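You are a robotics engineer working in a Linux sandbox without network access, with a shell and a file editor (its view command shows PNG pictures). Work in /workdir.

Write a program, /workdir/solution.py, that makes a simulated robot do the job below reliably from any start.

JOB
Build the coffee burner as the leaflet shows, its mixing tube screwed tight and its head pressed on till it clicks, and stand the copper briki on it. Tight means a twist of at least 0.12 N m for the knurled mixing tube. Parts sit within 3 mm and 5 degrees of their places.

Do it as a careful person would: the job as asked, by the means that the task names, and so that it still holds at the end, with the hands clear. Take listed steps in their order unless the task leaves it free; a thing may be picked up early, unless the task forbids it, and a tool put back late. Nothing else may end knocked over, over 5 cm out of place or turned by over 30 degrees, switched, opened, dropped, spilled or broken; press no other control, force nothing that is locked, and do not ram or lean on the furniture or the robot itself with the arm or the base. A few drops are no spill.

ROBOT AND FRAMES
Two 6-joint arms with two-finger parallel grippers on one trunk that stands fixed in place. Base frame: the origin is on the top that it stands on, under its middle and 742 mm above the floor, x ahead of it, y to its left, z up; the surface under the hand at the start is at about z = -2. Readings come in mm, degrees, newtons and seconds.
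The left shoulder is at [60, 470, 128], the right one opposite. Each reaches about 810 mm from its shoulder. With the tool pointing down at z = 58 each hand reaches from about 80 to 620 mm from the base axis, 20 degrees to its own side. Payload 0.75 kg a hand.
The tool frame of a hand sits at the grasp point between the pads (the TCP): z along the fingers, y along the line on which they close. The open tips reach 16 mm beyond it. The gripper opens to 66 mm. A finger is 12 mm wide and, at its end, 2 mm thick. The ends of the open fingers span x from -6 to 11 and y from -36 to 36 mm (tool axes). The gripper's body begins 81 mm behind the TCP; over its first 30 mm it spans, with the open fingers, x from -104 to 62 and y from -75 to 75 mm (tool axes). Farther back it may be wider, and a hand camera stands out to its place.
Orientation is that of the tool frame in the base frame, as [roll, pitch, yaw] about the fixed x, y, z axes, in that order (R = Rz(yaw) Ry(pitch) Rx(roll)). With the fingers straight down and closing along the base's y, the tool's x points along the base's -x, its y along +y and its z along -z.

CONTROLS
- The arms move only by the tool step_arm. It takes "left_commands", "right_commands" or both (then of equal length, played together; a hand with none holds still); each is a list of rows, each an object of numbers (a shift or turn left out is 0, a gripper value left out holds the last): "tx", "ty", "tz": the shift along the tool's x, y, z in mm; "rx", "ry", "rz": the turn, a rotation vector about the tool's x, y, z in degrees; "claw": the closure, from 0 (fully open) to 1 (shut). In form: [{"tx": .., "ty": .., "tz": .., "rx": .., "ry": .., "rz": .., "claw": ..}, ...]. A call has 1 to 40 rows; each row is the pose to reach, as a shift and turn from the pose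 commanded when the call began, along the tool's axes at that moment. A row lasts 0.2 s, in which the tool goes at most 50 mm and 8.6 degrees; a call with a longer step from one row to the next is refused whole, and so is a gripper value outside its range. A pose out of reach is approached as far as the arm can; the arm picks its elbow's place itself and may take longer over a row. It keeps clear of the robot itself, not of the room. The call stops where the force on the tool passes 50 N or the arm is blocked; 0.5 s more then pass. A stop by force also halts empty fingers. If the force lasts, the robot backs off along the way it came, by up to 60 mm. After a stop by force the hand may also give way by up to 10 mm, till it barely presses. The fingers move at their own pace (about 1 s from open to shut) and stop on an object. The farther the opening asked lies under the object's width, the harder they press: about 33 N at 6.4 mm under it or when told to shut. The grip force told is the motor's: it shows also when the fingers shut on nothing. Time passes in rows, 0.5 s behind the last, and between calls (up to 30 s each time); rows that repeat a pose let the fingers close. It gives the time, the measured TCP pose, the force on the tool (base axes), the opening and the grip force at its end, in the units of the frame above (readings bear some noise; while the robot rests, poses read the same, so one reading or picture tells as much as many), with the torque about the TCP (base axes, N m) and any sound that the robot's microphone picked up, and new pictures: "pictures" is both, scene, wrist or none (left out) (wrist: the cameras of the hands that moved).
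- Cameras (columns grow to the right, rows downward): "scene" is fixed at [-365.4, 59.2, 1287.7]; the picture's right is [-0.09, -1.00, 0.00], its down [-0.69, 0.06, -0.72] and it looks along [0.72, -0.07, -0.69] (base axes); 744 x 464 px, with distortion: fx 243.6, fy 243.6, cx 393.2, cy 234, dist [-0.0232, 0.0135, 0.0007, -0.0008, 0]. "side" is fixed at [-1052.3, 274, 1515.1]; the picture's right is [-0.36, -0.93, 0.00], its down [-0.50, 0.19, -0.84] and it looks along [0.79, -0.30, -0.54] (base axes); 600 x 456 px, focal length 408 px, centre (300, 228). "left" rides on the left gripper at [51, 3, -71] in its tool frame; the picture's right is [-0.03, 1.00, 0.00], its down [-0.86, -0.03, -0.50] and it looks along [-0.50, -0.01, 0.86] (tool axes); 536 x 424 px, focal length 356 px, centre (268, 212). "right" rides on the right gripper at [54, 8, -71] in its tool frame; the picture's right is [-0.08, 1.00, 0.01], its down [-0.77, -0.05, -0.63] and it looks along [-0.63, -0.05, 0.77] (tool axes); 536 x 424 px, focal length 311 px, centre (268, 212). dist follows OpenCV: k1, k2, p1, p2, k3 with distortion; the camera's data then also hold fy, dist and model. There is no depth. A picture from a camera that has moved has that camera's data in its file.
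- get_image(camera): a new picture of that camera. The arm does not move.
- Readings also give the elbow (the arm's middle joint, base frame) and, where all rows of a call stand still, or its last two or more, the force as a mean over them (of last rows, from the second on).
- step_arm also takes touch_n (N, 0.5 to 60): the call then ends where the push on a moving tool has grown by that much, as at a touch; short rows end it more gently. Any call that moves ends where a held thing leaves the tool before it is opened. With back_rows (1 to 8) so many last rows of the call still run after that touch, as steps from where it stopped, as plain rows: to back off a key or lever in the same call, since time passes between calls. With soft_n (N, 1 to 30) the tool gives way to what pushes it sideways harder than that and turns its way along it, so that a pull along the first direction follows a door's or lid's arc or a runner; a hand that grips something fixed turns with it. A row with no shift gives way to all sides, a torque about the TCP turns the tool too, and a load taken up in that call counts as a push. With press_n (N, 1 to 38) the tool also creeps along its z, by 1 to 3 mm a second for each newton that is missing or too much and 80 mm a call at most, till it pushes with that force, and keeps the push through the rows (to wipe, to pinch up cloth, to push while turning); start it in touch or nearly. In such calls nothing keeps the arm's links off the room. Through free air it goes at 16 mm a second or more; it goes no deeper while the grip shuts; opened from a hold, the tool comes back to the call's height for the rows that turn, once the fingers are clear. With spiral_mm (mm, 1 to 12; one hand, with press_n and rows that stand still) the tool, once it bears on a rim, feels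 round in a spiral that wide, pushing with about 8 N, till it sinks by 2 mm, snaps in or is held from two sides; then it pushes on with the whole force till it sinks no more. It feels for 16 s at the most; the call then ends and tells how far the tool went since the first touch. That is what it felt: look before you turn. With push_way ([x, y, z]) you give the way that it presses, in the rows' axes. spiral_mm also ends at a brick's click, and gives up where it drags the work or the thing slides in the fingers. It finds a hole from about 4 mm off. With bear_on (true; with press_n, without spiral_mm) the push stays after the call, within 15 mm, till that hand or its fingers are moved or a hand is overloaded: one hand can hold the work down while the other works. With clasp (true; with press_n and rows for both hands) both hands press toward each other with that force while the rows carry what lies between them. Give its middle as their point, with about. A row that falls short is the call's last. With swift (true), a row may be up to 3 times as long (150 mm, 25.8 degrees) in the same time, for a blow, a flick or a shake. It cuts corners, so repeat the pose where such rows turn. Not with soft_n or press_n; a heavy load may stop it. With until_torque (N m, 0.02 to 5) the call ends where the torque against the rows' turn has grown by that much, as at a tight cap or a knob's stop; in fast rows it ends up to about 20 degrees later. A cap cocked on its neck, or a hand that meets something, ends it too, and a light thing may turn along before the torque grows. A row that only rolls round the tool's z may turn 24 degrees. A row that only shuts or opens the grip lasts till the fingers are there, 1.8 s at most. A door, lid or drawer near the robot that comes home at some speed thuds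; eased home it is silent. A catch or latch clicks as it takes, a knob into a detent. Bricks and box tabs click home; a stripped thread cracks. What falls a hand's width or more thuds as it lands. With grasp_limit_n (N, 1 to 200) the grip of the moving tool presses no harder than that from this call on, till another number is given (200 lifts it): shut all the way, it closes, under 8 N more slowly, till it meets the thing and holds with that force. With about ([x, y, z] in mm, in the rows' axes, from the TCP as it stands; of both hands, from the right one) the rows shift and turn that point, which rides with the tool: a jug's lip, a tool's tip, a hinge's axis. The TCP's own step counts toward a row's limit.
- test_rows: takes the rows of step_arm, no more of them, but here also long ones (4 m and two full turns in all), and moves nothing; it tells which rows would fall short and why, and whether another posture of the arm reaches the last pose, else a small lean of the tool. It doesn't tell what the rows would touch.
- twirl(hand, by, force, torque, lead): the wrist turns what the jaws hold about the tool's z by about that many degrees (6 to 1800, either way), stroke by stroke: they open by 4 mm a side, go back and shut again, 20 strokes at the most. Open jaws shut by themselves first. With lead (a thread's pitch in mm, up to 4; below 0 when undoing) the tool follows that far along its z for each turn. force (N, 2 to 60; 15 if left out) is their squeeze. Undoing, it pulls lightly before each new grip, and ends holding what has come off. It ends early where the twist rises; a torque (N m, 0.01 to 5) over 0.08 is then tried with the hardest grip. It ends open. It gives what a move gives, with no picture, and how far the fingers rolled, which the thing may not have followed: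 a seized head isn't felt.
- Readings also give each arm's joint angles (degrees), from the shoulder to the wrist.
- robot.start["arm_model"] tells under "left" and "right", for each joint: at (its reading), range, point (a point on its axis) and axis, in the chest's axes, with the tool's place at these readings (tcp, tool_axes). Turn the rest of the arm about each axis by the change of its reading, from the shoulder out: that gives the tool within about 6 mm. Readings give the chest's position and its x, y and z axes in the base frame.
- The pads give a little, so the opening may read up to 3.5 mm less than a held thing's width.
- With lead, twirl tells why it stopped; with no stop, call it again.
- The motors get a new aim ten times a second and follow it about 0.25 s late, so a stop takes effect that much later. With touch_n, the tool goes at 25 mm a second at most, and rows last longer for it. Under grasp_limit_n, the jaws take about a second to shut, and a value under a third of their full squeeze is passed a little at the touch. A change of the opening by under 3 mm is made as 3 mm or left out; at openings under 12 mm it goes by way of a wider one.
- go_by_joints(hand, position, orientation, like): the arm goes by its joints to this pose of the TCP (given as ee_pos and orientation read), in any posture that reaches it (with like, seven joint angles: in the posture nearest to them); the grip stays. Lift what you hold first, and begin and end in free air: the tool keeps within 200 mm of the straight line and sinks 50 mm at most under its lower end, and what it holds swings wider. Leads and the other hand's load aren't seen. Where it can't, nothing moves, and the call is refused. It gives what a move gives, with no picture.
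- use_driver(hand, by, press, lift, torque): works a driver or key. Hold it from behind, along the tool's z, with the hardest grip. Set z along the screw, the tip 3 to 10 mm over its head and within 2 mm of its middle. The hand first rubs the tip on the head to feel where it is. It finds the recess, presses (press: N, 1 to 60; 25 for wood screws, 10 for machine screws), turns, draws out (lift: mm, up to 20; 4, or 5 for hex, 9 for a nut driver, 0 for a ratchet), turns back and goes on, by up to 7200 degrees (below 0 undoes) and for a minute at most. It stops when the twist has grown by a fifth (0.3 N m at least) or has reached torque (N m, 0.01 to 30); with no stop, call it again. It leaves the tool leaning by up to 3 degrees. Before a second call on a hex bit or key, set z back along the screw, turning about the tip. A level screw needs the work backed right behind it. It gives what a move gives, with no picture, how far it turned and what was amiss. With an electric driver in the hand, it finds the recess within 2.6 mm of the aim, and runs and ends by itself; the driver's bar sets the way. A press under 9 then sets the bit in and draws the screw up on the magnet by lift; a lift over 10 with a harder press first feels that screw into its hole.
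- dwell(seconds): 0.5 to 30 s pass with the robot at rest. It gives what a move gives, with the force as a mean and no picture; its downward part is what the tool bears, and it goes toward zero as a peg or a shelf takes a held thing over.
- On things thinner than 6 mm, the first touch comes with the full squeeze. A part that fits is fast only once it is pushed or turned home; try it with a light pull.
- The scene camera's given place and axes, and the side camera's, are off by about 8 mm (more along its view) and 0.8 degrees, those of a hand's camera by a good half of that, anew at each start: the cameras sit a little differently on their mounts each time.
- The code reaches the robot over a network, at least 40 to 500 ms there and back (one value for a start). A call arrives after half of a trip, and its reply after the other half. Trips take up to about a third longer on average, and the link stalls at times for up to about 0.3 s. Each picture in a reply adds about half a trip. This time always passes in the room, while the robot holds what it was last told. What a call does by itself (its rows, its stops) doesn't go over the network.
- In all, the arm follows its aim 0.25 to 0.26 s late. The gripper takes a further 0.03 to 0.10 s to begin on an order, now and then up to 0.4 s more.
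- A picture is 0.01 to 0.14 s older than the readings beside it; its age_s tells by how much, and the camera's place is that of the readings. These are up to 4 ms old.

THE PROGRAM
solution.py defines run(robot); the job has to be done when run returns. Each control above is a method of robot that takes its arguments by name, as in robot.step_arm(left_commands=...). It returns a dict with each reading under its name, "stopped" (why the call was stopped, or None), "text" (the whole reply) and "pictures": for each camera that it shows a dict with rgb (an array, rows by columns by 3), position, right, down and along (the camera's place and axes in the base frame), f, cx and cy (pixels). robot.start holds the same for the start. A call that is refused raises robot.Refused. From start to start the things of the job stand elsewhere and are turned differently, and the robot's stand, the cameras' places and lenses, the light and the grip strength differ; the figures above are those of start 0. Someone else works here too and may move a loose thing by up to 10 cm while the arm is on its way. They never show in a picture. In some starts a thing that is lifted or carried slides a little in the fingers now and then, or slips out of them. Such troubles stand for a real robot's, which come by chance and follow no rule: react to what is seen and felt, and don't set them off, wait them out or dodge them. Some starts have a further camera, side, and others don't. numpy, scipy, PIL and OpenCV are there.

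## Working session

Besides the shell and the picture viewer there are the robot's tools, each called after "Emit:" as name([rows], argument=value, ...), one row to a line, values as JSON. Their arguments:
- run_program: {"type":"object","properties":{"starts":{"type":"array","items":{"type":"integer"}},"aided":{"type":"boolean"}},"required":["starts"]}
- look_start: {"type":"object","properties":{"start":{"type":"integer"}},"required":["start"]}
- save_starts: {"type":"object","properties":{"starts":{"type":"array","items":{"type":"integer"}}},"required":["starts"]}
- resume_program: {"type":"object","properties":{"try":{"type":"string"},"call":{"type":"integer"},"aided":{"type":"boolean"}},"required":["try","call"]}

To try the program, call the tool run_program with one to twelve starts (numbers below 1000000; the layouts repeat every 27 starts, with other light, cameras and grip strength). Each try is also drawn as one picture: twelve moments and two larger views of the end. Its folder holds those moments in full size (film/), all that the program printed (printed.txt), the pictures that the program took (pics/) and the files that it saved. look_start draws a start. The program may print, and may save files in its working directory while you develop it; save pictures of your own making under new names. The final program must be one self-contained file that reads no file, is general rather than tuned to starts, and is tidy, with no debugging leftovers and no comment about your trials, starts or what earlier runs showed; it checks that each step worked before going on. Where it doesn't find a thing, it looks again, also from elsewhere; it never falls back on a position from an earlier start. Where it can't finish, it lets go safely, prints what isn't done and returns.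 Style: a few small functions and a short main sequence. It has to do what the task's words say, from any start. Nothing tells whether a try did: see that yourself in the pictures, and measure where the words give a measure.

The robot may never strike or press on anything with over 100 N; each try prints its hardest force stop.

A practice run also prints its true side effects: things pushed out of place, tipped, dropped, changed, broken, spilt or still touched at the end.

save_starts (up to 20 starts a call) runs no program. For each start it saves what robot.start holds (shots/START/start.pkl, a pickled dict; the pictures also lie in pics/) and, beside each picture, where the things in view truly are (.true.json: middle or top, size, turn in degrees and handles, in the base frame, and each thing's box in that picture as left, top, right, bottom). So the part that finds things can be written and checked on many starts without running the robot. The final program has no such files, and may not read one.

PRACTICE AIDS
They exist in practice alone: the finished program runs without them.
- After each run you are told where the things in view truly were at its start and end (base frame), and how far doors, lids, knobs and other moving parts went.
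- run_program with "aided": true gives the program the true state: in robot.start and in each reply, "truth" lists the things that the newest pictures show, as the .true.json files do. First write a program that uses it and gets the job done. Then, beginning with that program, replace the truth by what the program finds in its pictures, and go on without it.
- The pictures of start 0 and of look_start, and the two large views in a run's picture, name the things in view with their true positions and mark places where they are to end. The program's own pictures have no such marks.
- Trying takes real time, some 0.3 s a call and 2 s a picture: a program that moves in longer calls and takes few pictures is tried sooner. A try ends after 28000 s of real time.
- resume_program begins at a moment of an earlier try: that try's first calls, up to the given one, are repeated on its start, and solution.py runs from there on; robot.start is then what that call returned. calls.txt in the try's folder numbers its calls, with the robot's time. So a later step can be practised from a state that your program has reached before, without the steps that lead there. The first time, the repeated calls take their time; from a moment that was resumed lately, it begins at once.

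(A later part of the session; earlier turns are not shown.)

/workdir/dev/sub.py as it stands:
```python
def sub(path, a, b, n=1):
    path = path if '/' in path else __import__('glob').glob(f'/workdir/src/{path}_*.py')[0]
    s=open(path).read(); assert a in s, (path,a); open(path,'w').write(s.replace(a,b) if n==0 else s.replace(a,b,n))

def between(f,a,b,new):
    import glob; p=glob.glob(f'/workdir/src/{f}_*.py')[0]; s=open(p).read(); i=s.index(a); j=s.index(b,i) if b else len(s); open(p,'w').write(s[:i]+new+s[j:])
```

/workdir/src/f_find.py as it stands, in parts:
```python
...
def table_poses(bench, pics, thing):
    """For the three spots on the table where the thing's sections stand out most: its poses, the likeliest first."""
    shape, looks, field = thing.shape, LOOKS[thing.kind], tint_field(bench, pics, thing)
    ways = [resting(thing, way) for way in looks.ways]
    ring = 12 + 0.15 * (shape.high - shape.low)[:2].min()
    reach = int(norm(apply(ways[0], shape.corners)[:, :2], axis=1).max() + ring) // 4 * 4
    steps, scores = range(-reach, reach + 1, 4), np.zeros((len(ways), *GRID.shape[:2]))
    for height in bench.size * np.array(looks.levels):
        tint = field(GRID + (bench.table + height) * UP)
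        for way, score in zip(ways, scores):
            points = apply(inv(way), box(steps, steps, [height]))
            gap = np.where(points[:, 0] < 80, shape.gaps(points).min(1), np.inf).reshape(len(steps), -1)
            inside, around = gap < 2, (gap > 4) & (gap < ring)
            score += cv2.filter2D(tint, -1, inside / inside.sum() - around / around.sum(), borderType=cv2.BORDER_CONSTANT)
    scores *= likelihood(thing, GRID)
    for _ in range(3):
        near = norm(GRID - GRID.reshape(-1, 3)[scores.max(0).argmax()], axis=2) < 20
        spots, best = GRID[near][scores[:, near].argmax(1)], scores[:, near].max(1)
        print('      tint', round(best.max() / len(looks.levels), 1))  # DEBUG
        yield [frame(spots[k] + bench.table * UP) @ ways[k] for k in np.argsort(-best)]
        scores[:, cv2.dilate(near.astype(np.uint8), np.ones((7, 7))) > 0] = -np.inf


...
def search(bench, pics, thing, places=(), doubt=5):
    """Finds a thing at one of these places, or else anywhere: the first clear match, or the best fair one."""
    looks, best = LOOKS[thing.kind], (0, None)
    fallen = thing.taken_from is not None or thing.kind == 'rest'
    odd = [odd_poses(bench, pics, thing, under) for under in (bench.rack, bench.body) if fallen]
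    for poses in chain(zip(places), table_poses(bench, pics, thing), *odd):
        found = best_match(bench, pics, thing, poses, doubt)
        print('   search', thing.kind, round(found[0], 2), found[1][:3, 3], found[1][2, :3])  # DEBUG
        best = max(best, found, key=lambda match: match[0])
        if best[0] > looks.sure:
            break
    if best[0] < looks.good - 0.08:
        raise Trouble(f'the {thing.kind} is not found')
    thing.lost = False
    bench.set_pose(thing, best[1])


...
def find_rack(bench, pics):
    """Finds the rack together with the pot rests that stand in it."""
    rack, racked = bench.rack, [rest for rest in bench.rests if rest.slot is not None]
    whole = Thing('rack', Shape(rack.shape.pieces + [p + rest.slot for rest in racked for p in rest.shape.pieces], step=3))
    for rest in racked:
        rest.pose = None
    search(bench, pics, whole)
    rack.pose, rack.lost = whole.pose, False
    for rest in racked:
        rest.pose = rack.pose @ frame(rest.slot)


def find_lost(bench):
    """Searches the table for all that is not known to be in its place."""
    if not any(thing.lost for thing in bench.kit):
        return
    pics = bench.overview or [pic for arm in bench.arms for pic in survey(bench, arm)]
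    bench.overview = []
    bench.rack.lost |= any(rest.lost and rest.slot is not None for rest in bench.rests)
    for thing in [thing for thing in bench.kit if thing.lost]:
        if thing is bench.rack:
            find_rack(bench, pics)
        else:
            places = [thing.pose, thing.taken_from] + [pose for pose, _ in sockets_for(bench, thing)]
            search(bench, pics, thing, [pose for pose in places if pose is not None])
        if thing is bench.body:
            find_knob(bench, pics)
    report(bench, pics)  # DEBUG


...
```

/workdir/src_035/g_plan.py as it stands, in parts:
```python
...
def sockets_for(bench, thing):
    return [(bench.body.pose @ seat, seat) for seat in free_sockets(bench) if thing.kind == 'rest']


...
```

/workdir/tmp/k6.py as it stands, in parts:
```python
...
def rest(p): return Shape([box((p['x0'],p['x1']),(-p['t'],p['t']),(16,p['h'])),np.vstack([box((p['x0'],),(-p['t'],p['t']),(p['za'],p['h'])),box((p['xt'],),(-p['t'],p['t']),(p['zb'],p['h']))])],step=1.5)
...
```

```bash
cd /workdir && python - <<'E'
import sys; sys.path.insert(0,'dev')
from sub import sub, between
f='src/f_find.py'
sub(f,"inside / inside.sum() - around / around.sum(), borderType","inside / max(1, inside.sum()) - around / around.sum(), borderType")
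sub(f,"    search(bench, pics, whole)\n","    search(bench, pics, whole, [rack.pose])\n")
sub(f,"any(rest.lost and rest.slot is not None for rest in bench.rests)","any(rest.lost for rest in bench.rests)")
sub(f,"""            places = [thing.pose, thing.taken_from] + [pose for pose, _ in sockets_for(bench, thing)]
            search(bench, pics, thing, [pose for pose in places if pose is not None])
""","""            search(bench, pics, thing, [thing.pose, thing.taken_from] + [pose for pose, _ in sockets_for(bench, thing)])
""")
sub(f,"chain(zip(places), table_poses","chain([[pose] for pose in places if pose is not None], table_poses")
sub('dev/err.py',"NM={","NM={'rack':'pot rest rack',"); sub('dev/err.py',"MID={","MID={'rack':(0,0,10.5),")
E
./build.sh; (timeout 500 python dev/refind.py 036_236:921 033_217:277,436,530 034_223:646,785 2>&1 | cut -c1-200) & timeout 500 python dev/refind.py 033_219:697 032_216:601 032_214 2>&1 | cut -c1-200 > tmp/rf.txt; wait; cat tmp/rf.txt
```

```text
236 921 rest d43 z85 0.71/0.52/0.07/0.12/0.36/0.37/0.37/0.15/0.45/0.23/0.29/0.62/0.21 58s
217 277 rest d4 z-3 0.71/0.13/0.14/0.22/0.26/0.09/0.95 12s
217 436 rest d7 z128 0.6/0.24/0.0/0.41/0.14/0.44/0.23/0.39/0.5/0.57/0.51/0.77 55s
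/workdir/solution.py:827: RuntimeWarning: invalid value encountered in divide
  score += cv2.filter2D(tint, -1, inside / max(1, inside.sum()) - around / around.sum(), borderType=cv2.BORDER_CONSTANT)
the rack is not found
217 530 rest d104 z-3 0.19/0/0.08/0.33 6s
223 646 rest d5 z-0 0.74/0.16/0.08/0.16/0.15/0.89 11s
223 785 rest d2 z-0 0.63/0.19/0.01/0.19/0.91 10s
219 697 rest d6 z87 0.67/0.26/0.0/0.26/0.16/0.15/0.25/0.11/0.16/0.33/0.27/0.37/0.59/0.37 64s
/workdir/solution.py:827: RuntimeWarning: invalid value encountered in divide
  score += cv2.filter2D(tint, -1, inside / max(1, inside.sum()) - around / around.sum(), borderType=cv2.BORDER_CONSTANT)
216 601 body d4 z52 rest d42 z33 0.56/0.35/0/0.37/0.47/0.06/0.06/0.08/0.09/0.06/0.1/0.61/0.37/0.37/0.61/0.61/0.63/0.33/0.17/0.24 62s
214 167 head d7 z3 0.0/0.0/0.81 2s
214 241 cap d6 z-1 0.98 1s
214 319 rest d3 z-3 0.79/0.16/0.16/0.09/0.14/0.05/0.07/0.91 12s
214 372 rest d3 z3 0.73/0.17/0.17/0.08/0.13/0.06/0.12/0.32/0.33/0.36/0.94 38s
214 457 rest d2 z-3 0.68/0.06/0.06/0.06/0.1/0.12/0.87 13s
214 512 rest d4 z-3 0.7/0.2/0.2/0.11/0.15/0.09/0.95 11s
214 598 rest d10 z-4 0.7/0.91 1s
214 679 body d8 z53 0.72 1s
214 723 body d7 z53 0.74 1s
214 767 body d7 z53 0.75 1s
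```

```bash
cd /workdir; cat src/a_geo.py src/b_shapes.py src/c_vis.py
```

```text
"""Builds the coffee burner (tube, head, cap, four pot rests) and stands the briki on it.

Lengths are in mm and angles in radians. A pose is a 4 x 4 matrix in the base frame.
"""
from collections import namedtuple
from functools import lru_cache
from itertools import chain, product

import cv2
import numpy as np
from numpy.linalg import inv, norm
from scipy.linalg import block_diag
from scipy.optimize import least_squares
from scipy.spatial import ConvexHull
from scipy.spatial.transform import Rotation


class Trouble(Exception):
    """A step did not work out."""


# ---------------------------------------------------------------- geometry

UP = np.array([0.0, 0.0, 1.0])


def frame(shift=(0, 0, 0), turn=None):
    T = np.eye(4)
    T[:3, 3] = shift
    if turn is not None:
        T[:3, :3] = Rotation.from_rotvec(np.array(turn, float)).as_matrix()
    return T


def unframe(T):
    return np.r_[T[:3, 3], Rotation.from_matrix(T[:3, :3]).as_rotvec()]


def rot(axis, angle):
    i, j = {'x': (1, 2), 'y': (2, 0), 'z': (0, 1)}[axis]
    T = np.eye(4)
    T[i, i] = T[j, j] = np.cos(angle)
    T[j, i] = np.sin(angle)
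    T[i, j] = -T[j, i]
    return T


def up(height):
    return frame(height * UP)


def turns(n):
    return [rot('z', 2 * np.pi * k / n) for k in range(n)]


def apply(T, points):
    return np.asarray(points, float) @ T[:3, :3].T + T[:3, 3]


def apart(A, B):
    return norm(A[:3, 3] - B[:3, 3])


def spread(pose, sigmas, axes=None):
    """Covariance of a pose that may shift along and turn about `axes` (by default those of the base)."""
    T = inv(pose) @ (frame(pose[:3, 3]) if axes is None else axes)
    R = T[:3, :3]
    A = np.block([[R, np.cross(T[:3, 3], R.T).T], [np.zeros((3, 3)), R]]) * sigmas
    return A @ A.T


# ---------------------------------------------------------------- kinematics

SIDE = {'left': -1.0, 'right': 1.0}
UPPER, FORE, TOOL, CRANK = 305.9, 300.0, 199.8, np.radians(11.22)
LOWEST, HIGHEST = np.radians([[-170, -90, 25, -165, 12, -168], [170, 67, 147, 165, 122, 168]])


def shoulder(hand):
    return np.array([60.0, -470.0 * SIDE[hand], 128.0])


def upper_arm(hand, q):
    return frame(shoulder(hand)) @ rot('z', q[0]) @ rot('y', q[1] + CRANK)


def forward(hand, q):
    forearm = upper_arm(hand, q) @ up(UPPER) @ rot('y', q[2] - CRANK) @ up(FORE)
    return forearm @ rot('z', q[3]) @ rot('y', q[4]) @ rot('z', q[5]) @ up(TOOL)


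def inverse(hand, T):
    w = T[:3, 3] - TOOL * T[:3, 2] - shoulder(hand)
    bend = np.arccos(min(1, (w @ w - UPPER ** 2 - FORE ** 2) / (2 * UPPER * FORE)))
    lean = np.arctan2(np.hypot(w[0], w[1]), w[2]) - np.arctan2(FORE * np.sin(bend), UPPER + FORE * np.cos(bend))
    waist = np.arctan2(w[1], w[0])
    M = (rot('z', waist) @ rot('y', lean + bend)).T @ T
    return np.array([waist, lean - CRANK, bend + CRANK, np.arctan2(M[1, 2], M[0, 2]),
                     np.arctan2(np.hypot(M[0, 2], M[1, 2]), M[2, 2]), np.arctan2(M[2, 1], -M[2, 0])])


def jacobian(hand, q, point):
    """How a point that rides with the tool shifts and turns per radian of each joint."""
    back = inv(forward(hand, q)) @ frame(point)
    return np.array([unframe(frame(-point) @ forward(hand, q + e) @ back) for e in 1e-5 * np.eye(6)]).T / 1e-5


def read_pose(reply, hand):
    turn = Rotation.from_euler('xyz', reply[hand + '_orientation'], degrees=True)
    return frame(reply[hand + '_ee_pos'], turn.as_rotvec())


def read_joints(reply, hand):
    """The joint readings, which come rounded, sharpened with the pose reading."""
    s = SIDE[hand]
    q = np.radians(np.delete(reply[hand + '_joint angles'], 2) * [s, 1, 1, s, 1, s])
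    T, F = read_pose(reply, hand), forward(hand, q)
    noise = np.repeat([0.2, 1e-3], 3)
    miss = np.r_[T[:3, 3] - F[:3, 3], unframe(T @ inv(F))[3:]] / noise
    J = jacobian(hand, q, T[:3, 3]) / noise[:, None]
    return q + np.linalg.solve(J.T @ J + np.eye(6) / 5e-4 ** 2, J.T @ miss)


def overhead(hand, swing, reach, height):
    """Joints for a hand that points down, swung toward the middle by so many degrees."""
    T = frame(shoulder(hand) * (1, 1, 0)) @ rot('z', np.radians(swing) * SIDE[hand]) @ frame((reach, 0, height))
    return inverse(hand, T @ rot('y', np.pi + 0.15))


# ---------------------------------------------------------------- shapes

def lathe(*rings, sides=36):
    a = np.arange(sides) * 2 * np.pi / sides
    return np.vstack([np.c_[r * np.cos(a), r * np.sin(a), np.full(sides, z)] for r, z in rings])


def box(xs, ys, zs):
    return np.array(list(product(xs, ys, zs)), float)


class Shape:
    """A union of convex pieces, with points along the edges that a camera can see, and some `inner` ones.

    `rims` are the edges of hollows. `shade` tells whether the faces look darker (-1) or lighter (1) than
    what is behind them, or either (0); the first `bright` pieces have light tops.
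    """

    def __init__(self, pieces, rims=(), bright=0, shade=-1, step=2.0, size=1.0):
        self.pieces = [size * p for p in pieces]
        self.corners = np.vstack(self.pieces)
        self.low, self.high = self.corners.min(0), self.corners.max(0)
        hulls = [ConvexHull(p) for p in self.pieces]
        self.planes = [np.unique(h.equations.round(5), axis=0) for h in hulls]
        cloud = np.random.default_rng(0).uniform(self.low, self.high, (2000, 3))
        self.inner = cloud[self.gaps(cloud).min(1) < -1][:80]
        lines = []
        for rim in rims:
            normal = UP * np.sign(np.cross(rim[1] - rim[0], rim[2] - rim[1]))
            lines += [(size * a, size * b, normal, normal, -1, 1, -1) for a, b in zip(rim, np.roll(rim, -1, 0))]
        for k, h in enumerate(hulls):
            for i, j in zip(np.repeat(np.arange(h.nsimplex), 3), h.neighbors.ravel()):
                n1, n2 = h.equations[i, :3], h.equations[j, :3]
                a, b = h.points[np.intersect1d(h.simplices[i], h.simplices[j])]
                if n1 @ n2 < 0.9999 and np.cross(n1, n2) @ (b - a) > 0:
                    lines.append((a, b, n1, n2, *(1 if k < bright and n[2] > 0.9 else shade for n in (n1, n2)), k))
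        rows = []
        for a, b, *faces in lines:
            n = max(1, round(norm(b - a) / step))
            rows += [np.hstack([a + (b - a) * (i + 0.5) / n, (b - a) / norm(b - a), *faces]) for i in range(n)]
        rows = np.array(rows)
        piece = rows[:, 14:]
        seam = (self.gaps(rows[:, :3]) < 0.02) & (piece != np.arange(len(pieces))) & (piece >= 0)
        crease = self.gaps(rows[:, :3] + 0.1 * (rows[:, 6:9] + rows[:, 9:12])) < 0
        rows = rows[~seam.any(1) | crease.any(1)]
        self.points, self.along, self.n1, self.n2, self.shades, self.piece = np.split(rows, [3, 6, 9, 12, 14], axis=1)

    def gaps(self, points):
        """About how far each point lies outside each piece."""
        return np.array([(points @ p[:, :3].T + p[:, 3]).max(1) for p in self.planes]).T

    def hides(self, eye, points, grow=-0.05):
        hidden = np.zeros(len(points), bool)
        for p in self.planes:
            slope = (points - eye) @ p[:, :3].T + 1e-9
            t = (grow - p[:, :3] @ eye - p[:, 3]) / slope
            hidden |= np.where(slope < 0, t, 0).max(1) < np.minimum(np.where(slope > 0, t, 1).min(1), 1)
        return hidden

    def edges(self, eye):
        """The edge points seen from `eye`, their directions, and the signs of the steps in brightness and in depth there."""
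        view = eye - self.points
        a, b = (view * self.n1).sum(1) > 0, (view * self.n2).sum(1) > 0
        step = np.sign(a * self.shades[:, 0] - b * self.shades[:, 1])
        side_on = norm(np.cross(self.along, view), axis=1) / norm(view, axis=1)  # foreshortened edges keep fewer points
        i = np.flatnonzero(((a != b) | (step != 0)) & (side_on > 0.25 + np.arange(len(view)) * 0.37 % 0.6))
        i = i[~self.hides(eye, self.points[i]) | (self.piece[i, 0] < 0)]
        return self.points[i], self.along[i], np.c_[step, 1 * a - b][i]


def make_shapes(size):
    """The kit at a given scale. Each part has its origin under its foot."""
    socket = box((39.6, 60.4), (-5.45, 5.45), (91.4, 112))
    slot = np.array([(42, -3, 112), (58, -3, 112), (58, 3, 112), (42, 3, 112)])
    knob = apply(rot('z', -np.pi / 4) @ up(81.5) @ rot('y', np.pi / 2), lathe((5, 44), (5, 74), sides=12))
    body = [lathe((62.7, 88.6), (62.7, 93.4), sides=72), *[apply(t, socket) for t in turns(4)], knob,
            lathe((60, 0), (60, 4)), lathe((45, 3), (45, 88.6)), lathe((4.75, 91.4), (4.75, 101.3), sides=16)]
    arm = np.vstack([box([-7], (-2, 2), (58.3, 68.6)), box([-36], (-2, 2), (63.4, 68.6))])
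    handle = apply(frame((24.2, 0, 49.8)) @ rot('y', 1.174), lathe((3.5, 0), (3.5, 90), sides=12))
    kit = {
        'body': dict(pieces=body, rims=[lathe((60.9, 93.4), sides=72)] + [apply(t, slot) for t in turns(4)],
                     bright=5, step=3),
        'tube': dict(pieces=[lathe((11, 0), (11, 32)), lathe((7.1, 32), (7.1, 38.8), (5.7, 40.2))],
                     rims=[lathe((5.1, 40.2)), lathe((6.5, 0))[::-1]], shade=0),
        'head': dict(pieces=[lathe((21.2, 0), (21.2, 15), sides=48)], rims=[lathe((16.5, 15)), lathe((7.2, 9.1))],
                     bright=1, shade=0),
        'cap': dict(pieces=[lathe((21.8, 8), (21.8, 12.7), sides=64), lathe((15, 0), (15.5, 8))]),
        'rest': dict(pieces=[box((-7, 7), (-2, 2), (0, 68.6)), arm], step=1.5),
        'briki': dict(pieces=[lathe((22.7, 48.5), (27, 62.5)), lathe((27.2, 0), (28.7, 1.8), (22.7, 48.5)), handle],
                      rims=[lathe((24.2, 62.5))], bright=1, shade=0, step=2.5),
        'rack': dict(pieces=[box((-26, 26), (-70, 70), (0, 21))], step=3)}
    return {kind: Shape(**drawing, size=size) for kind, drawing in kit.items()}


def fingers(opening, length=54):
    tip, root = box((-1.6, 8.2), (0.05, 1.6), [15.5]), box((-21.2, 18.9), (5.46, 25.6), [-38.3])
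    finger = np.vstack([tip, tip + (root - tip) * length / 54]) + (0, opening / 2, 0)
    return [finger, finger * (1, -1, 1)]


def hand_balls(opening):
    """Balls (x, y, z, radius) that fill the gripper, in the tool frame."""
    t = np.linspace(0, 1, 10)[:, None] ** 1.5
    balls = [(1 - t) * [x0, s * (opening / 2 + 1.5), 14, 2] + t * [x1, s * (opening / 2 + 19), -55, 13]
             for x0, x1 in ((0, -20), (7, 18)) for s in (1, -1)]
    return np.vstack(balls + [(0, y, -95, 23) for y in (-56, -28, 0, 28, 56)]
                     + [(48, 0, -85, 20), (-82, 0, -127, 35), (-45, 0, -135, 25), (0, 0, -140, 38), (0, 0, -170, 38)])


OPEN = 66.0
TIP = np.array([3.3, 0, 15.5])  # the point between the finger tips, in the tool frame
OPEN_FINGERS = Shape(fingers(OPEN), step=1)
MAST = Shape([lathe((56, -10), (52, 45)), box((-35, 35), (-35, 35), (45, 60)), lathe((35, 60), (35, 98)),
              np.vstack([lathe((21, 98)), lathe((21, 650)) - (150, 0, 0)])], step=50)
PEDESTAL = Shape([lathe((100, -140), (100, -100), (72, -60), (72, 30)), box((-200, 105), (-105, 105), (-150, -142))],
                 step=50)
LEAFLET = Shape([np.vstack([box((0, 205), (-225, 225), [0]), box([102], (-225, 225), [282])])], shade=0, step=8)


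# ---------------------------------------------------------------- fitting shapes to pictures

BLOOM = 0.5  # by how many pixels blur may swell or shrink an outline
BL = []  # DEBUG
NUDGES = [frame(e[:3], e[3:]) for e in 1e-4 * np.eye(6)]


def sample(image, pixels, mode=cv2.INTER_LINEAR):
    pixels = np.asarray(pixels, np.float32)
    values = cv2.remap(image, pixels.reshape(len(pixels), -1, 2), None, mode)
    return values.reshape(pixels.shape[:-1] + image.shape[2:])


class Picture:
    """A picture from a hand's camera, and where its fingers leave it `free`."""

    def __init__(self, arm, data):
        self.arm, self.joints, self.opening = arm, arm.joints, arm.opening
        self.rgb = np.ascontiguousarray(data['rgb'])
        self.f = data['f']
        self.centre = np.array([data['cx'], data['cy']]) - 0.5
        self.colour = cv2.blur(np.log(self.rgb + np.float32(25)) * 100, (3, 3)).astype(np.int16)
        self.free = np.ones(self.rgb.shape[:2], np.uint8)

    @property
    def pose(self):
        return forward(self.arm.hand, self.joints + self.arm.offset) @ self.arm.eye

    def project(self, points):
        return points[..., :2] / np.maximum(points[..., 2:], 1.0) * self.f + self.centre

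    def without(self, pieces):
        """What is left free by these convex pieces (camera frame)."""
        free = self.free.copy()
        for piece in pieces:
            cv2.fillConvexPoly(free, cv2.convexHull(self.project(piece).clip(-3e4, 3e4).astype(np.int32)), 0)
        return cv2.erode(free, np.ones((9, 9)), borderValue=0)

    def mask_fingers(self):
        self.free = self.without([apply(inv(self.arm.eye), finger) for finger in fingers(self.opening, 80)])


@lru_cache(6)
def edge_maps(pic):
    """A picture's smoothed tones and, for each of twelve directions, each pixel's distance to such an edge."""
    tone = cv2.GaussianBlur(np.sqrt(pic.rgb + np.float32(60)) * 26, (0, 0), 0.7)
    gx, gy = cv2.Sobel(tone, -1, 1, 0), cv2.Sobel(tone, -1, 0, 1)
    way = np.arctan2(2 * (gx * gy).sum(2), (gx * gx - gy * gy).sum(2)) / 2
    plain = cv2.Canny(gx.astype(np.int16), gy.astype(np.int16), 28, 50, L2gradient=True) == 0
    masks = [plain | (np.abs(np.sin(way - k * np.pi / 12)) > 0.3) for k in range(12)]
    return tone, np.array([cv2.distanceTransform(m.astype(np.uint8), cv2.DIST_L2, 3) for m in masks], np.float16)


def outline(shape, pic, T, others=()):
    """Visible edge pixels of a shape at pose T (camera frame): normals, motion with the shape, brightness step."""
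    points, along, step = shape.edges(inv(T)[:3, 3])
    seen = apply(T, points)
    pixels = pic.project(seen)
    tangent = pic.project(apply(T, points + 0.1 * along)) - pixels
    keep = (seen[:, 2] > 30) & (sample(pic.free, pixels, cv2.INTER_NEAREST) > 0)
    for other, pose in others:
        keep &= ~other.hides(inv(pose)[:3, 3], apply(inv(pose), seen), 1.0)
    normal = (tangent[:, ::-1] * [1, -1])[keep] / norm(tangent[keep], axis=1)[:, None]
    flow = np.stack([(pic.project(apply(T @ nudge, points)) - pixels)[keep] / 1e-4 for nudge in NUDGES], -1)
    return pixels[keep], normal, flow, step[keep]


def edges_across(pic, pixels, normal, step, reach):
    """Offsets, credit (0 to 1) and contrast of the picture's edges along the normals of an outline."""
    s = np.arange(-reach - 1, reach + 1.1, 0.5)
    line = pixels[:, None] + s[:, None] * normal[:, None]
    tone = sum(sample(edge_maps(pic)[0], line + k * (normal[:, ::-1] * [1, -1])[:, None]) for k in (-1, 0, 1)) / 3
    rise = (tone[:, 3:] - tone[:, :-3]) / 1.5
    contrast = norm(rise * (rise * step[:, None, None] >= 0), axis=2)
    a, b, c = contrast[:, :-2], contrast[:, 1:-1], contrast[:, 2:]
    peak = (b > a) & (b >= c)
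    offset = s[2:-3] + 0.25 + 0.25 * (c - a) / np.maximum(2 * b - a - c, 1e-6) * peak
    return offset, peak * b ** 3 / (b ** 3 + 9.0 ** 3), b


def snap(shape, pic, T, guess, cov, others):
    """Pulls an outline onto the nearest edges. Gives the pose, its information and how well each point matched."""
    prior = block_diag(inv(cov), 1 / BLOOM ** 2)
    for blur in (2.5, 1.5, 1.0, 0.7):
        pixels, normal, flow, steps = outline(shape, pic, T, others)
        if len(pixels) < 12:
            return T, np.zeros((6, 6)), np.zeros(1)
        J = np.c_[np.einsum('ni,nij->nj', normal, flow), steps[:, 1]]
        offset, credit, contrast = edges_across(pic, pixels, normal, steps[:, 0], np.ceil(3 * blur))
        pull, change = prior[:, :6] @ unframe(inv(guess) @ T), np.zeros(7)
        for _ in range(4):
            near = credit * np.exp(-0.5 * ((offset - (J @ change)[:, None]) / blur) ** 2)
            aim = (near * contrast * offset).sum(1) / ((near * contrast).sum(1) + 1e-9)
            weighted = J.T * near.max(1) / (2 * blur) ** 2
            change = np.linalg.solve(weighted @ J + prior, weighted @ aim - pull)
        T = T @ frame(change[:3], change[3:6])
    BL[:] = [change[6]]  # DEBUG
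    return T, (weighted @ J)[:6, :6], near.max(1)


def fit(shape, pic, guess, cov, others=()):
    """Searches round a guessed pose (camera frame) for a shape. Gives its pose, information and matched share."""
    pixels, normal, flow, _ = outline(shape, pic, guess, others)
    if len(pixels) < 12:
        return guess, np.zeros((6, 6)), 0.0
    rng, root = np.random.default_rng(0), np.linalg.cholesky(cov)
    some = rng.permutation(len(pixels))[:120]
    way = np.round(np.arctan2(normal[some, 1], normal[some, 0]) * 12 / np.pi).astype(int) % 12
    flow = (flow[some] @ root).reshape(-1, 6)
    _, gain, axes = np.linalg.svd(flow / np.sqrt(len(some)), full_matrices=False)
    trials = 1.3 * rng.normal(size=(3000, 6))
    for blur in (5.0, 3.0, 1.5):
        moved = np.round(pixels[some] + (trials @ flow.T).reshape(len(trials), -1, 2)).astype(int)
        moved = moved.clip(0, np.array(pic.free.shape[::-1]) - 1)
        miss = edge_maps(pic)[1][way, moved[..., 1], moved[..., 0]].astype(np.float32) / blur
        best = trials[np.argsort(0.002 * (trials ** 2).sum(1) - (1 / (1 + miss ** 2)).mean(1))[:60]]
        jitter = (rng.normal(size=(1500, 6)) * 0.6 * blur / np.maximum(gain, blur)) @ axes
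        trials = np.vstack([best, best.repeat(25, 0) + jitter])
    starts = [np.zeros(6)]
    for trial in best:
        if len(starts) < 5 and all(norm(gain * (axes @ (trial - s))) > 3 for s in starts):
            starts.append(trial)
    fits = [snap(shape, pic, guess @ frame(*np.split(root @ s, 2)), guess, cov, others) for s in starts]
    T, info, matched = max(fits, key=lambda f: (f[2] - 0.2).sum())
    return T, info, matched.mean()
```

```bash
cd /workdir; cat src/d_arm.py src/e_bench.py
```

```text
# ---------------------------------------------------------------- moving an arm

FRICTION = np.radians([0.27, 0.14, 0.14, 0.1, 0.1, 0.3])  # how far an unloaded joint trails its aim
STIFFNESS = np.array([230, 230, 220, 100, 100, 45]) * 1e3  # N mm per radian
SCATTER = np.radians([0.1, 0.15, 0.15, 0.14, 0.14, 0.15])  # how exactly a joint comes to rest


def sag(q):
    """How far the arm's weight draws each joint from its aim."""
    (s1, s2, s3, s4), (_, c2, c3, c4) = [f([q[1] + CRANK, q[1] + q[2], q[3], q[4]]) for f in (np.sin, np.cos)]
    return np.radians([0, 0.95 * s1 + 0.6 * s2, 0.6 * s2, -0.35 * s2 * s3 * s4, 0.35 * (c2 * s4 + s2 * c3 * c4), 0])


def friction(q):
    return FRICTION + 0.48 * np.abs(sag(q))


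class Arm:
    """One arm. `joints` and `aim` are in the robot's own reckoning; `q` and `pose` are corrected by `offset`."""

    def __init__(self, robot, hand):
        self.robot, self.hand = robot, hand
        self.offset = np.zeros(6)
        self.held = self.hold = None
        self.gap = self.grip = OPEN  # the last opening asked for, and that at which the fingers last met something
        self.clicked = False
        self.table_tone = None  # the table's colour to its camera
        self.read(robot.start)
        self.aim, self.aim_known = self.joints, False
        camera = robot.start['pictures'][hand]
        axes = Rotation.from_matrix(np.array([camera['right'], camera['down'], camera['along']]).T)
        self.eye = inv(self.pose) @ frame(camera['position'], axes.as_rotvec())

    @property
    def q(self):
        return self.joints + self.offset

    @property
    def pose(self):
        return forward(self.hand, self.q)

    def read(self, reply):
        self.joints, self.opening = read_joints(reply, self.hand), reply[self.hand + '_gripper_width']
        self.clicked |= any(sound in reply.get('heard', '') for sound in ('snap', 'click'))
        if self.held:
            self.held.pose = self.pose @ self.hold
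        return reply

    def rows(self, aims, claw=None):
        """One step_arm call through the given joint aims."""
        start, rows = inv(forward(self.hand, self.aim)), []
        for aim in aims:
            step = unframe(start @ forward(self.hand, aim)) * np.repeat([1, 180 / np.pi], 3)
            rows.append(dict(zip(('tx', 'ty', 'tz', 'rx', 'ry', 'rz'), step.tolist())))
            if claw is not None:
                rows[-1]['claw'] = float(np.clip(claw, 0, 1))
        reply = self.read(self.robot.step_arm(**{self.hand + '_commands': rows}))
        self.aim = aims[-1]
        stopped = reply['stopped'] or 'short by' in reply['text'] and 'out of reach'
        if stopped:
            self.aim, self.aim_known = self.joints - sag(self.q), False
        if self.held and ('left the tool' in reply['text'] or self.opening < self.grip / 2):
            thing, self.held.lost, self.held = self.held, True, None
            raise Trouble(f'the {thing.kind} slipped out of the fingers')
        if stopped:
            raise Trouble(f'the {self.hand} arm fell short ({stopped})')
        return reply

    def regain_aim(self):
        """Rows count from the commanded pose. In free air, this sets that pose anew."""
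        aim = self.joints - sag(self.q) - (0, 0.02, 0, 0, 0, 0)
        T = forward(self.hand, aim)
        angles = Rotation.from_matrix(T[:3, :3]).as_euler('xyz', degrees=True)
        self.read(self.robot.go_by_joints(hand=self.hand, position=T[:3, 3].tolist(), orientation=angles.tolist()))
        self.aim, self.aim_known = aim, True

    def move(self, *path, trim=0):
        """Goes through the joint positions of `path`, allowing for sag and friction."""
        aims = [q - self.offset - sag(q) + trim + friction(q) * (1000 * (q - before)).clip(-1, 1)
                for before, q in zip((self.q, *path), path)]
        steps = []
        for a, b in zip([self.aim] + aims, aims):
            poses = [forward(self.hand, q) for q in np.linspace(a, b, 9)]
            hops = np.array([unframe(inv(p) @ n) for p, n in zip(poses, poses[1:])]) * 8
            count = int(max(norm(hops[:, :3], axis=1).max() / 30, norm(hops[:, 3:], axis=1).max() / 0.13)) + 1
            steps += list(np.linspace(a, b, count + 1)[1:])
        while len(steps) > 20:
            self.rows(steps[:20])
            steps = steps[20:]
        self.rows(steps + steps[-1:])

    def slide(self, goal):
        """Goes straight to a tool pose."""
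        step = unframe(inv(self.pose) @ goal)
        shares = np.linspace(0, 1, 2 + int(norm(step[:3]) / 6))[1:]
        self.move(*[inverse(self.hand, self.pose @ frame(s * step[:3], s * step[3:])) for s in shares])

    def settle(self, goal, tip, across, height=1.5):
        """Nudges as few joints as it can till the point `tip` (tool frame) is within these bounds of its goal."""
        want, trim = inverse(self.hand, goal), 0
        J = jacobian(self.hand, want, apply(goal, tip)) / np.array([[across, across, height, 0.025, 0.025, 0.02]]).T
        for _ in range(16):
            miss = J @ (want - self.q)
            if np.abs(miss).max() < 1:
                return True
            steps = [np.linalg.pinv(J * use) @ miss * use for use in product((0, 1), repeat=6) if any(use)]
            step = min(steps, key=lambda s: norm(miss - J @ s) ** 2 + norm(J * SCATTER * (s != 0)) ** 2 / 3)
            self.move(self.q + step, trim=trim)
            lag, play = self.joints - self.aim - sag(self.q) + trim, friction(self.q) + SCATTER
            trim = (trim - lag + lag.clip(-play, play)).clip(-0.021, 0.021)
        return False

    def sink(self, depth):
        """Lowers the hand by the shoulder alone, so that the other joints stay where they have settled."""
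        lever = norm((self.pose[:3, 3] - shoulder(self.hand))[:2])
        aim = self.joints - sag(self.q) + (0, depth / lever + friction(self.q)[1], 0, 0, 0, 0)
        return self.rows([*np.linspace(self.aim, aim, 4)[1:], aim])

    def wiggle(self, tip, middle, radius):
        """Circles the point `tip` round `middle` by the wrist."""
        turn = np.linalg.pinv(jacobian(self.hand, self.q, tip)[:2] * (0, 0, 0, 1, 1, 0))
        aim = np.r_[self.aim[:3], (self.joints - sag(self.q))[3:]] + turn @ (middle - tip)[:2]
        return self.rows([aim + radius * turn @ (np.cos(a), np.sin(a)) for a in 1.4 * np.arange(9)] + [aim] * 2)

    def press(self, force):
        """Bears down on what the hand touches with so many newtons; 0 takes all load off."""
        aim = self.joints - sag(self.q) - force * jacobian(self.hand, self.q, self.pose[:3, 3])[2] / STIFFNESS
        return self.rows([*np.linspace(self.aim, aim, 4)[1:], aim])

    def roll(self, angle):
        """Turns the last joint alone. Gives the torque on it."""
        aim = self.aim + (0, 0, 0, 0, 0, angle)
        return self.rows([*np.linspace(self.aim, aim, 2 + int(abs(angle) / 0.14))[1:], aim])[self.hand + '_ft_torque'][2]

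    def set_opening(self, opening):
        self.gap = opening or self.gap
        return self.rows([self.aim] * 3, claw=1 - opening / OPEN)

    def picture(self):
        pic = Picture(self, self.robot.get_image(camera=self.hand)['pictures'][self.hand])
        pic.mask_fingers()
        return pic


# ---------------------------------------------------------------- the bench and what is on it

FAR_EDGE = 530  # the hands stay short of whatever stands behind the table


class Thing:
    def __init__(self, kind, shape, pose=None):
        self.kind, self.shape, self.pose = kind, shape, pose
        self.seat = None  # its pose in the body's frame, once it is on the burner
        self.slot = None  # its place in the rack, till it is set down elsewhere
        self.taken_from = None  # its pose when it was last picked up
        self.lost = False
        self.misses = []  # the hands and grasp poses that have failed on it


def strain(q):
    """How awkward a posture is; infinite beyond the joints' ranges."""
    room = np.minimum(q - LOWEST, HIGHEST - q)
    if room.min() < 0:
        return np.inf
    return (np.exp(-5 * room) + 8 * np.exp(-room * (40, 40, 15, 40, 40, 30))).sum() + 0.2 * abs(q[3]) + 0.05 * abs(q[5])


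def unlike(a, b):
    return norm((a - b) * (1, 2, 2, 1, 1, 0.6))


class Bench:
    """The two arms, and where the things are as far as is known."""

    def __init__(self, robot):
        self.arms = [Arm(robot, hand) for hand in SIDE]
        self.size, self.table, self.shapes = 1.0, -5.0, make_shapes(1.0)
        kinds = ['body', 'briki', 'cap', 'head', 'rack', 'tube'] + ['rest'] * 4
        self.kit = [Thing(kind, self.shapes[kind]) for kind in kinds]
        self.body, self.briki, self.cap, self.head, self.rack, self.tube, *self.rests = self.kit
        self.leaflet = Thing('leaflet', LEAFLET)
        self.fixtures = [self.leaflet, Thing('mast', MAST, np.eye(4)),
                         *[Thing('pedestal', PEDESTAL, frame(shoulder(hand))) for hand in SIDE]]
        self.rng = np.random.default_rng(0)
        self.overview = []  # pictures of the table that are yet to be searched

    def others(self, *things):
        return [t for t in self.kit + self.fixtures if t.pose is not None and t not in things]

    def set_pose(self, thing, pose):
        thing.pose = pose
        for arm in self.arms:
            if arm.held is thing:
                arm.hold = inv(arm.pose) @ pose
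        for part in self.kit:
            if part.seat is not None:
                part.pose = self.body.pose @ part.seat

    def scene(self, arm, camera, *but):
        """The shapes of all things but these, with their poses in the frame of the arm's camera."""
        return [(t.shape, inv(arm.eye) @ arm.hold if t is arm.held else inv(camera) @ t.pose)
                for t in self.others(*but) if not t.lost]

    def match(self, pic, thing, guess, cov):
        """Fits a thing to a picture. Gives its pose, the information on that pose and a score."""
        T, info, score = fit(thing.shape, pic, inv(pic.pose) @ guess, cov, self.scene(pic.arm, pic.pose, thing))
        return pic.pose @ T, info, score

    def clearance(self, arm, q, opening=None, ignore=()):
        """The gap that the arm at joints q, with what it holds, leaves to everything else."""
        T, upper = forward(arm.hand, q), upper_arm(arm.hand, q)
        balls = hand_balls(arm.opening if opening is None else opening)
        if arm.held and arm.held not in ignore:
            corners = apply(arm.hold, arm.held.shape.corners)
            balls = np.vstack([balls, np.c_[corners, np.zeros(len(corners))][::1 + len(corners) // 40]])
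        hand = np.c_[apply(T, balls[:, :3]), balls[:, 3]]
        forearm = np.linspace(np.r_[apply(T, -TOOL * UP), 40], np.r_[apply(upper, UPPER * UP), 35], 8)
        along = apply(inv(upper), hand[:, :3])
        gap = min(40, (norm(along - along.clip(0, UPPER * UP), axis=1) - hand[:, 3]).min() - 55)
        balls = np.vstack([hand, forearm])
        gap = min(gap, (balls[:, 2] - balls[:, 3])[balls[:, 3] > 10].min() - self.table, FAR_EDGE - (hand[:, 0] + hand[:, 3]).max())
        mast_as_reckoned = Thing('mast', MAST, T @ inv(forward(arm.hand, q - arm.offset - sag(q))))
        for thing in self.others(arm.held, *ignore) + [mast_as_reckoned]:
            points = apply(inv(thing.pose), balls[:, :3])
            near = np.maximum(thing.shape.low - points, points - thing.shape.high).max(1) - balls[:, 3] < gap
            if near.any():
                gap = min(gap, (thing.shape.gaps(points[near]).min(1) - balls[near, 3]).min())
        return gap

    def room(self, arm, q, thing, opening=None):
        """The clearance of an arm that handles this thing. With a pot rest, a finger tip may graze the cap."""
        return self.clearance(arm, q, opening, [thing, self.cap] if thing.kind == 'rest' else [thing])

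    def route(self, arm, goal):
        """Joint positions that lead to the goal through free air, grown from both ends; or None."""
        ends = [(forward(arm.hand, q), self.clearance(arm, q) - 2) for q in (arm.q, goal)]

        def free(a, b, margin):
            for q in self.rng.permutation(np.linspace(a, b, 3 + int(norm((b - a) * (35, 35, 30, 15, 15, 10))))):
                T = forward(arm.hand, q)
                if T[2, 3] < min(110, *[end[2, 3] - 3 + 0.2 * apart(T, end) for end, _ in ends]) \
                        or self.clearance(arm, q) < min(margin, *[gap + 0.2 * apart(T, end) for end, gap in ends]):
                    return False
            return True

        if free(arm.q, goal, 25):
            return [goal]
        trees = [[arm.q]], [[goal]]
        for n, margin in enumerate(np.linspace(25, 8, 240)):
            tree, other = trees[n % 2], trees[1 - n % 2]
            branch = tree[self.rng.integers(len(tree))]
            T = forward(arm.hand, branch[-1])
            shift = self.rng.normal((0, 0, 55), 25) + (shoulder(arm.hand) - T[:3, 3]) * self.rng.uniform(0, 0.15)
            q = inverse(arm.hand, frame(shift) @ T).clip(LOWEST, HIGHEST)
            if free(branch[-1], q, margin):
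                tree.append(branch + [q])
                for rest in other[:1] + other[1:][-3:]:
                    if free(q, rest[-1], margin):
                        path = tree[-1] + rest[::-1]
                        return path[-2::-1] if n % 2 else path[1:]
        return None

    def travel(self, arm, goal):
        """Takes an arm to these joints, after the other one has made room."""
        for other in self.arms:
            if other is not arm and abs(other.q[0]) > 0.2:
                self.park(other)
        self.drive(arm, goal)

    def park(self, arm):
        self.drive(arm, overhead(arm.hand, 0, 170, 320))

    def drive(self, arm, goal):
        if not arm.aim_known:
            arm.regain_aim()
        path = self.route(arm, goal)
        if path is None:
            raise Trouble(f'the {arm.hand} arm has no free way')
        arm.move(*path)

    def viewpoints(self, arm, point, distances, stray=0.0):
        """Random free postures that show a point clear of the fingers. Some keep the hand turned as it is."""
        found = []
        for n in range(2000):
            tilt, spin = frame(turn=self.rng.normal(0, (0.35, 0.35, 0))), rot('z', self.rng.uniform(0, 2 * np.pi))
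            T = tilt @ spin @ rot('y', np.pi + 0.2) if n % 6 else arm.pose
            T[:3, 3] = point
            centre = arm.eye[:3, 3] + self.rng.uniform(*distances) * self.rng.normal((-0.34, 0, 0.94), (0, stray, 0))
            q = inverse(arm.hand, T @ frame(-centre))
            if len(found) < 50 and strain(q) < 1.2 and self.clearance(arm, q) > 32:
                found.append(q)
        return found


# ---------------------------------------------------------------- calibration

def calibrate_eye(arm, pics):
    """Finds the camera's place on the hand from the outline of the open fingers."""
    fits = []
    for pic in pics:
        pic.free[:] = 1
        fits.append(fit(OPEN_FINGERS, pic, inv(arm.eye), np.diag([5, 4, 5, 0.006, 0.006, 0.006]) ** 2))
    best = sorted(fits, key=lambda f: -f[2])[:3]
    arm.eye = inv(frame(*np.split(np.median([unframe(arm.eye @ f[0]) for f in best], 0), 2))) @ arm.eye
    for pic in pics:
        pic.mask_fingers()


def body_views(bench, arm):
    """Pictures of the body from postures that differ as much as can be, each with the body's pose in it."""
    postures = bench.viewpoints(arm, apply(bench.body.pose, 85 * UP), (165, 250))
    views, taken, guess = [], [arm.q], bench.body.pose
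    while postures and len(views) < 4 and len(taken) < 7:
        postures.sort(key=lambda q: min(unlike(q, t) for t in taken))
        taken.append(postures.pop())
        bench.travel(arm, taken[-1])
        pic = arm.picture()
        pose, _, _ = bench.match(pic, bench.body, guess, spread(guess, (22, 22, 12, 0.06, 0.06, 0.08), guess @ up(95)))
        pose, info, score = bench.match(pic, bench.body, pose, spread(pose, (4, 4, 6, 0.04, 0.04, 0.08), pose @ up(95)))
        if score > 0.52:
            views.append((pic, inv(pic.pose) @ pose, info))
    return views


def solve_offsets(bench, views):
    """The joint offsets, camera twists, kit size and body pose that explain the views, and each view's misfit."""
    start = bench.body.pose
    sigmas = np.r_[([0.02, 0.015, 0.02, 0.06, 0.04, 0.04] + [0.003] * 3) * 2, 50, 50, 4, 0.2, 0.05]
    floor = spread(np.eye(4), (0.25, 0.25, 0.25, 0.0015, 0.0015, 0.0015), up(95))
    weights = [inv(np.linalg.cholesky(inv(info) + floor)) for _, _, info in views]

    def body(x):
        return frame(x[18:21]) @ start @ rot('z', x[21])

    def misfits(x):
        rows = []
        for (pic, T, _), weight in zip(views, weights):
            own = x[9 * bench.arms.index(pic.arm):]
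            camera = forward(pic.arm.hand, pic.joints + own[:6]) @ frame(turn=own[6:9]) @ pic.arm.eye
            rows.append(weight @ unframe(inv(camera @ frame(T[:3, 3] * x[22]) @ T) @ body(x)))
        return np.array(rows)

    x = least_squares(lambda x: np.r_[misfits(x).ravel(), x / sigmas], np.zeros(23), x_scale=sigmas, method='lm').x
    return x[:18].reshape(2, 9), 1 + x[22], body(x), norm(misfits(x), axis=1)


def calibrate(bench):
    """Brings both arms and the kit's size into one frame, with the body as the target. Gives its pictures."""
    views = [view for arm in bench.arms[::-1] * 2 for view in body_views(bench, arm)]
    while all(sum(view[0].arm is arm for view in views) >= 6 for arm in bench.arms):
        offsets, size, pose, misfit = solve_offsets(bench, views)
        print('cal', np.degrees(offsets).round(1).tolist(), round(size, 3), pose[:3, 3].round(1), misfit.round(1))  # DEBUG
        if misfit.max() < 7:
            for arm, x in zip(bench.arms, offsets):
                arm.offset, arm.eye = x[:6], frame(turn=x[6:]) @ arm.eye
            bench.size, bench.table, bench.body.pose, bench.shapes = size, pose[2, 3], pose, make_shapes(size)
            for thing in bench.kit:
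                thing.shape = bench.shapes[thing.kind]
            return [view[0] for view in views]
        views.pop(misfit.argmax())
    raise Trouble('the views of the body do not agree')
```

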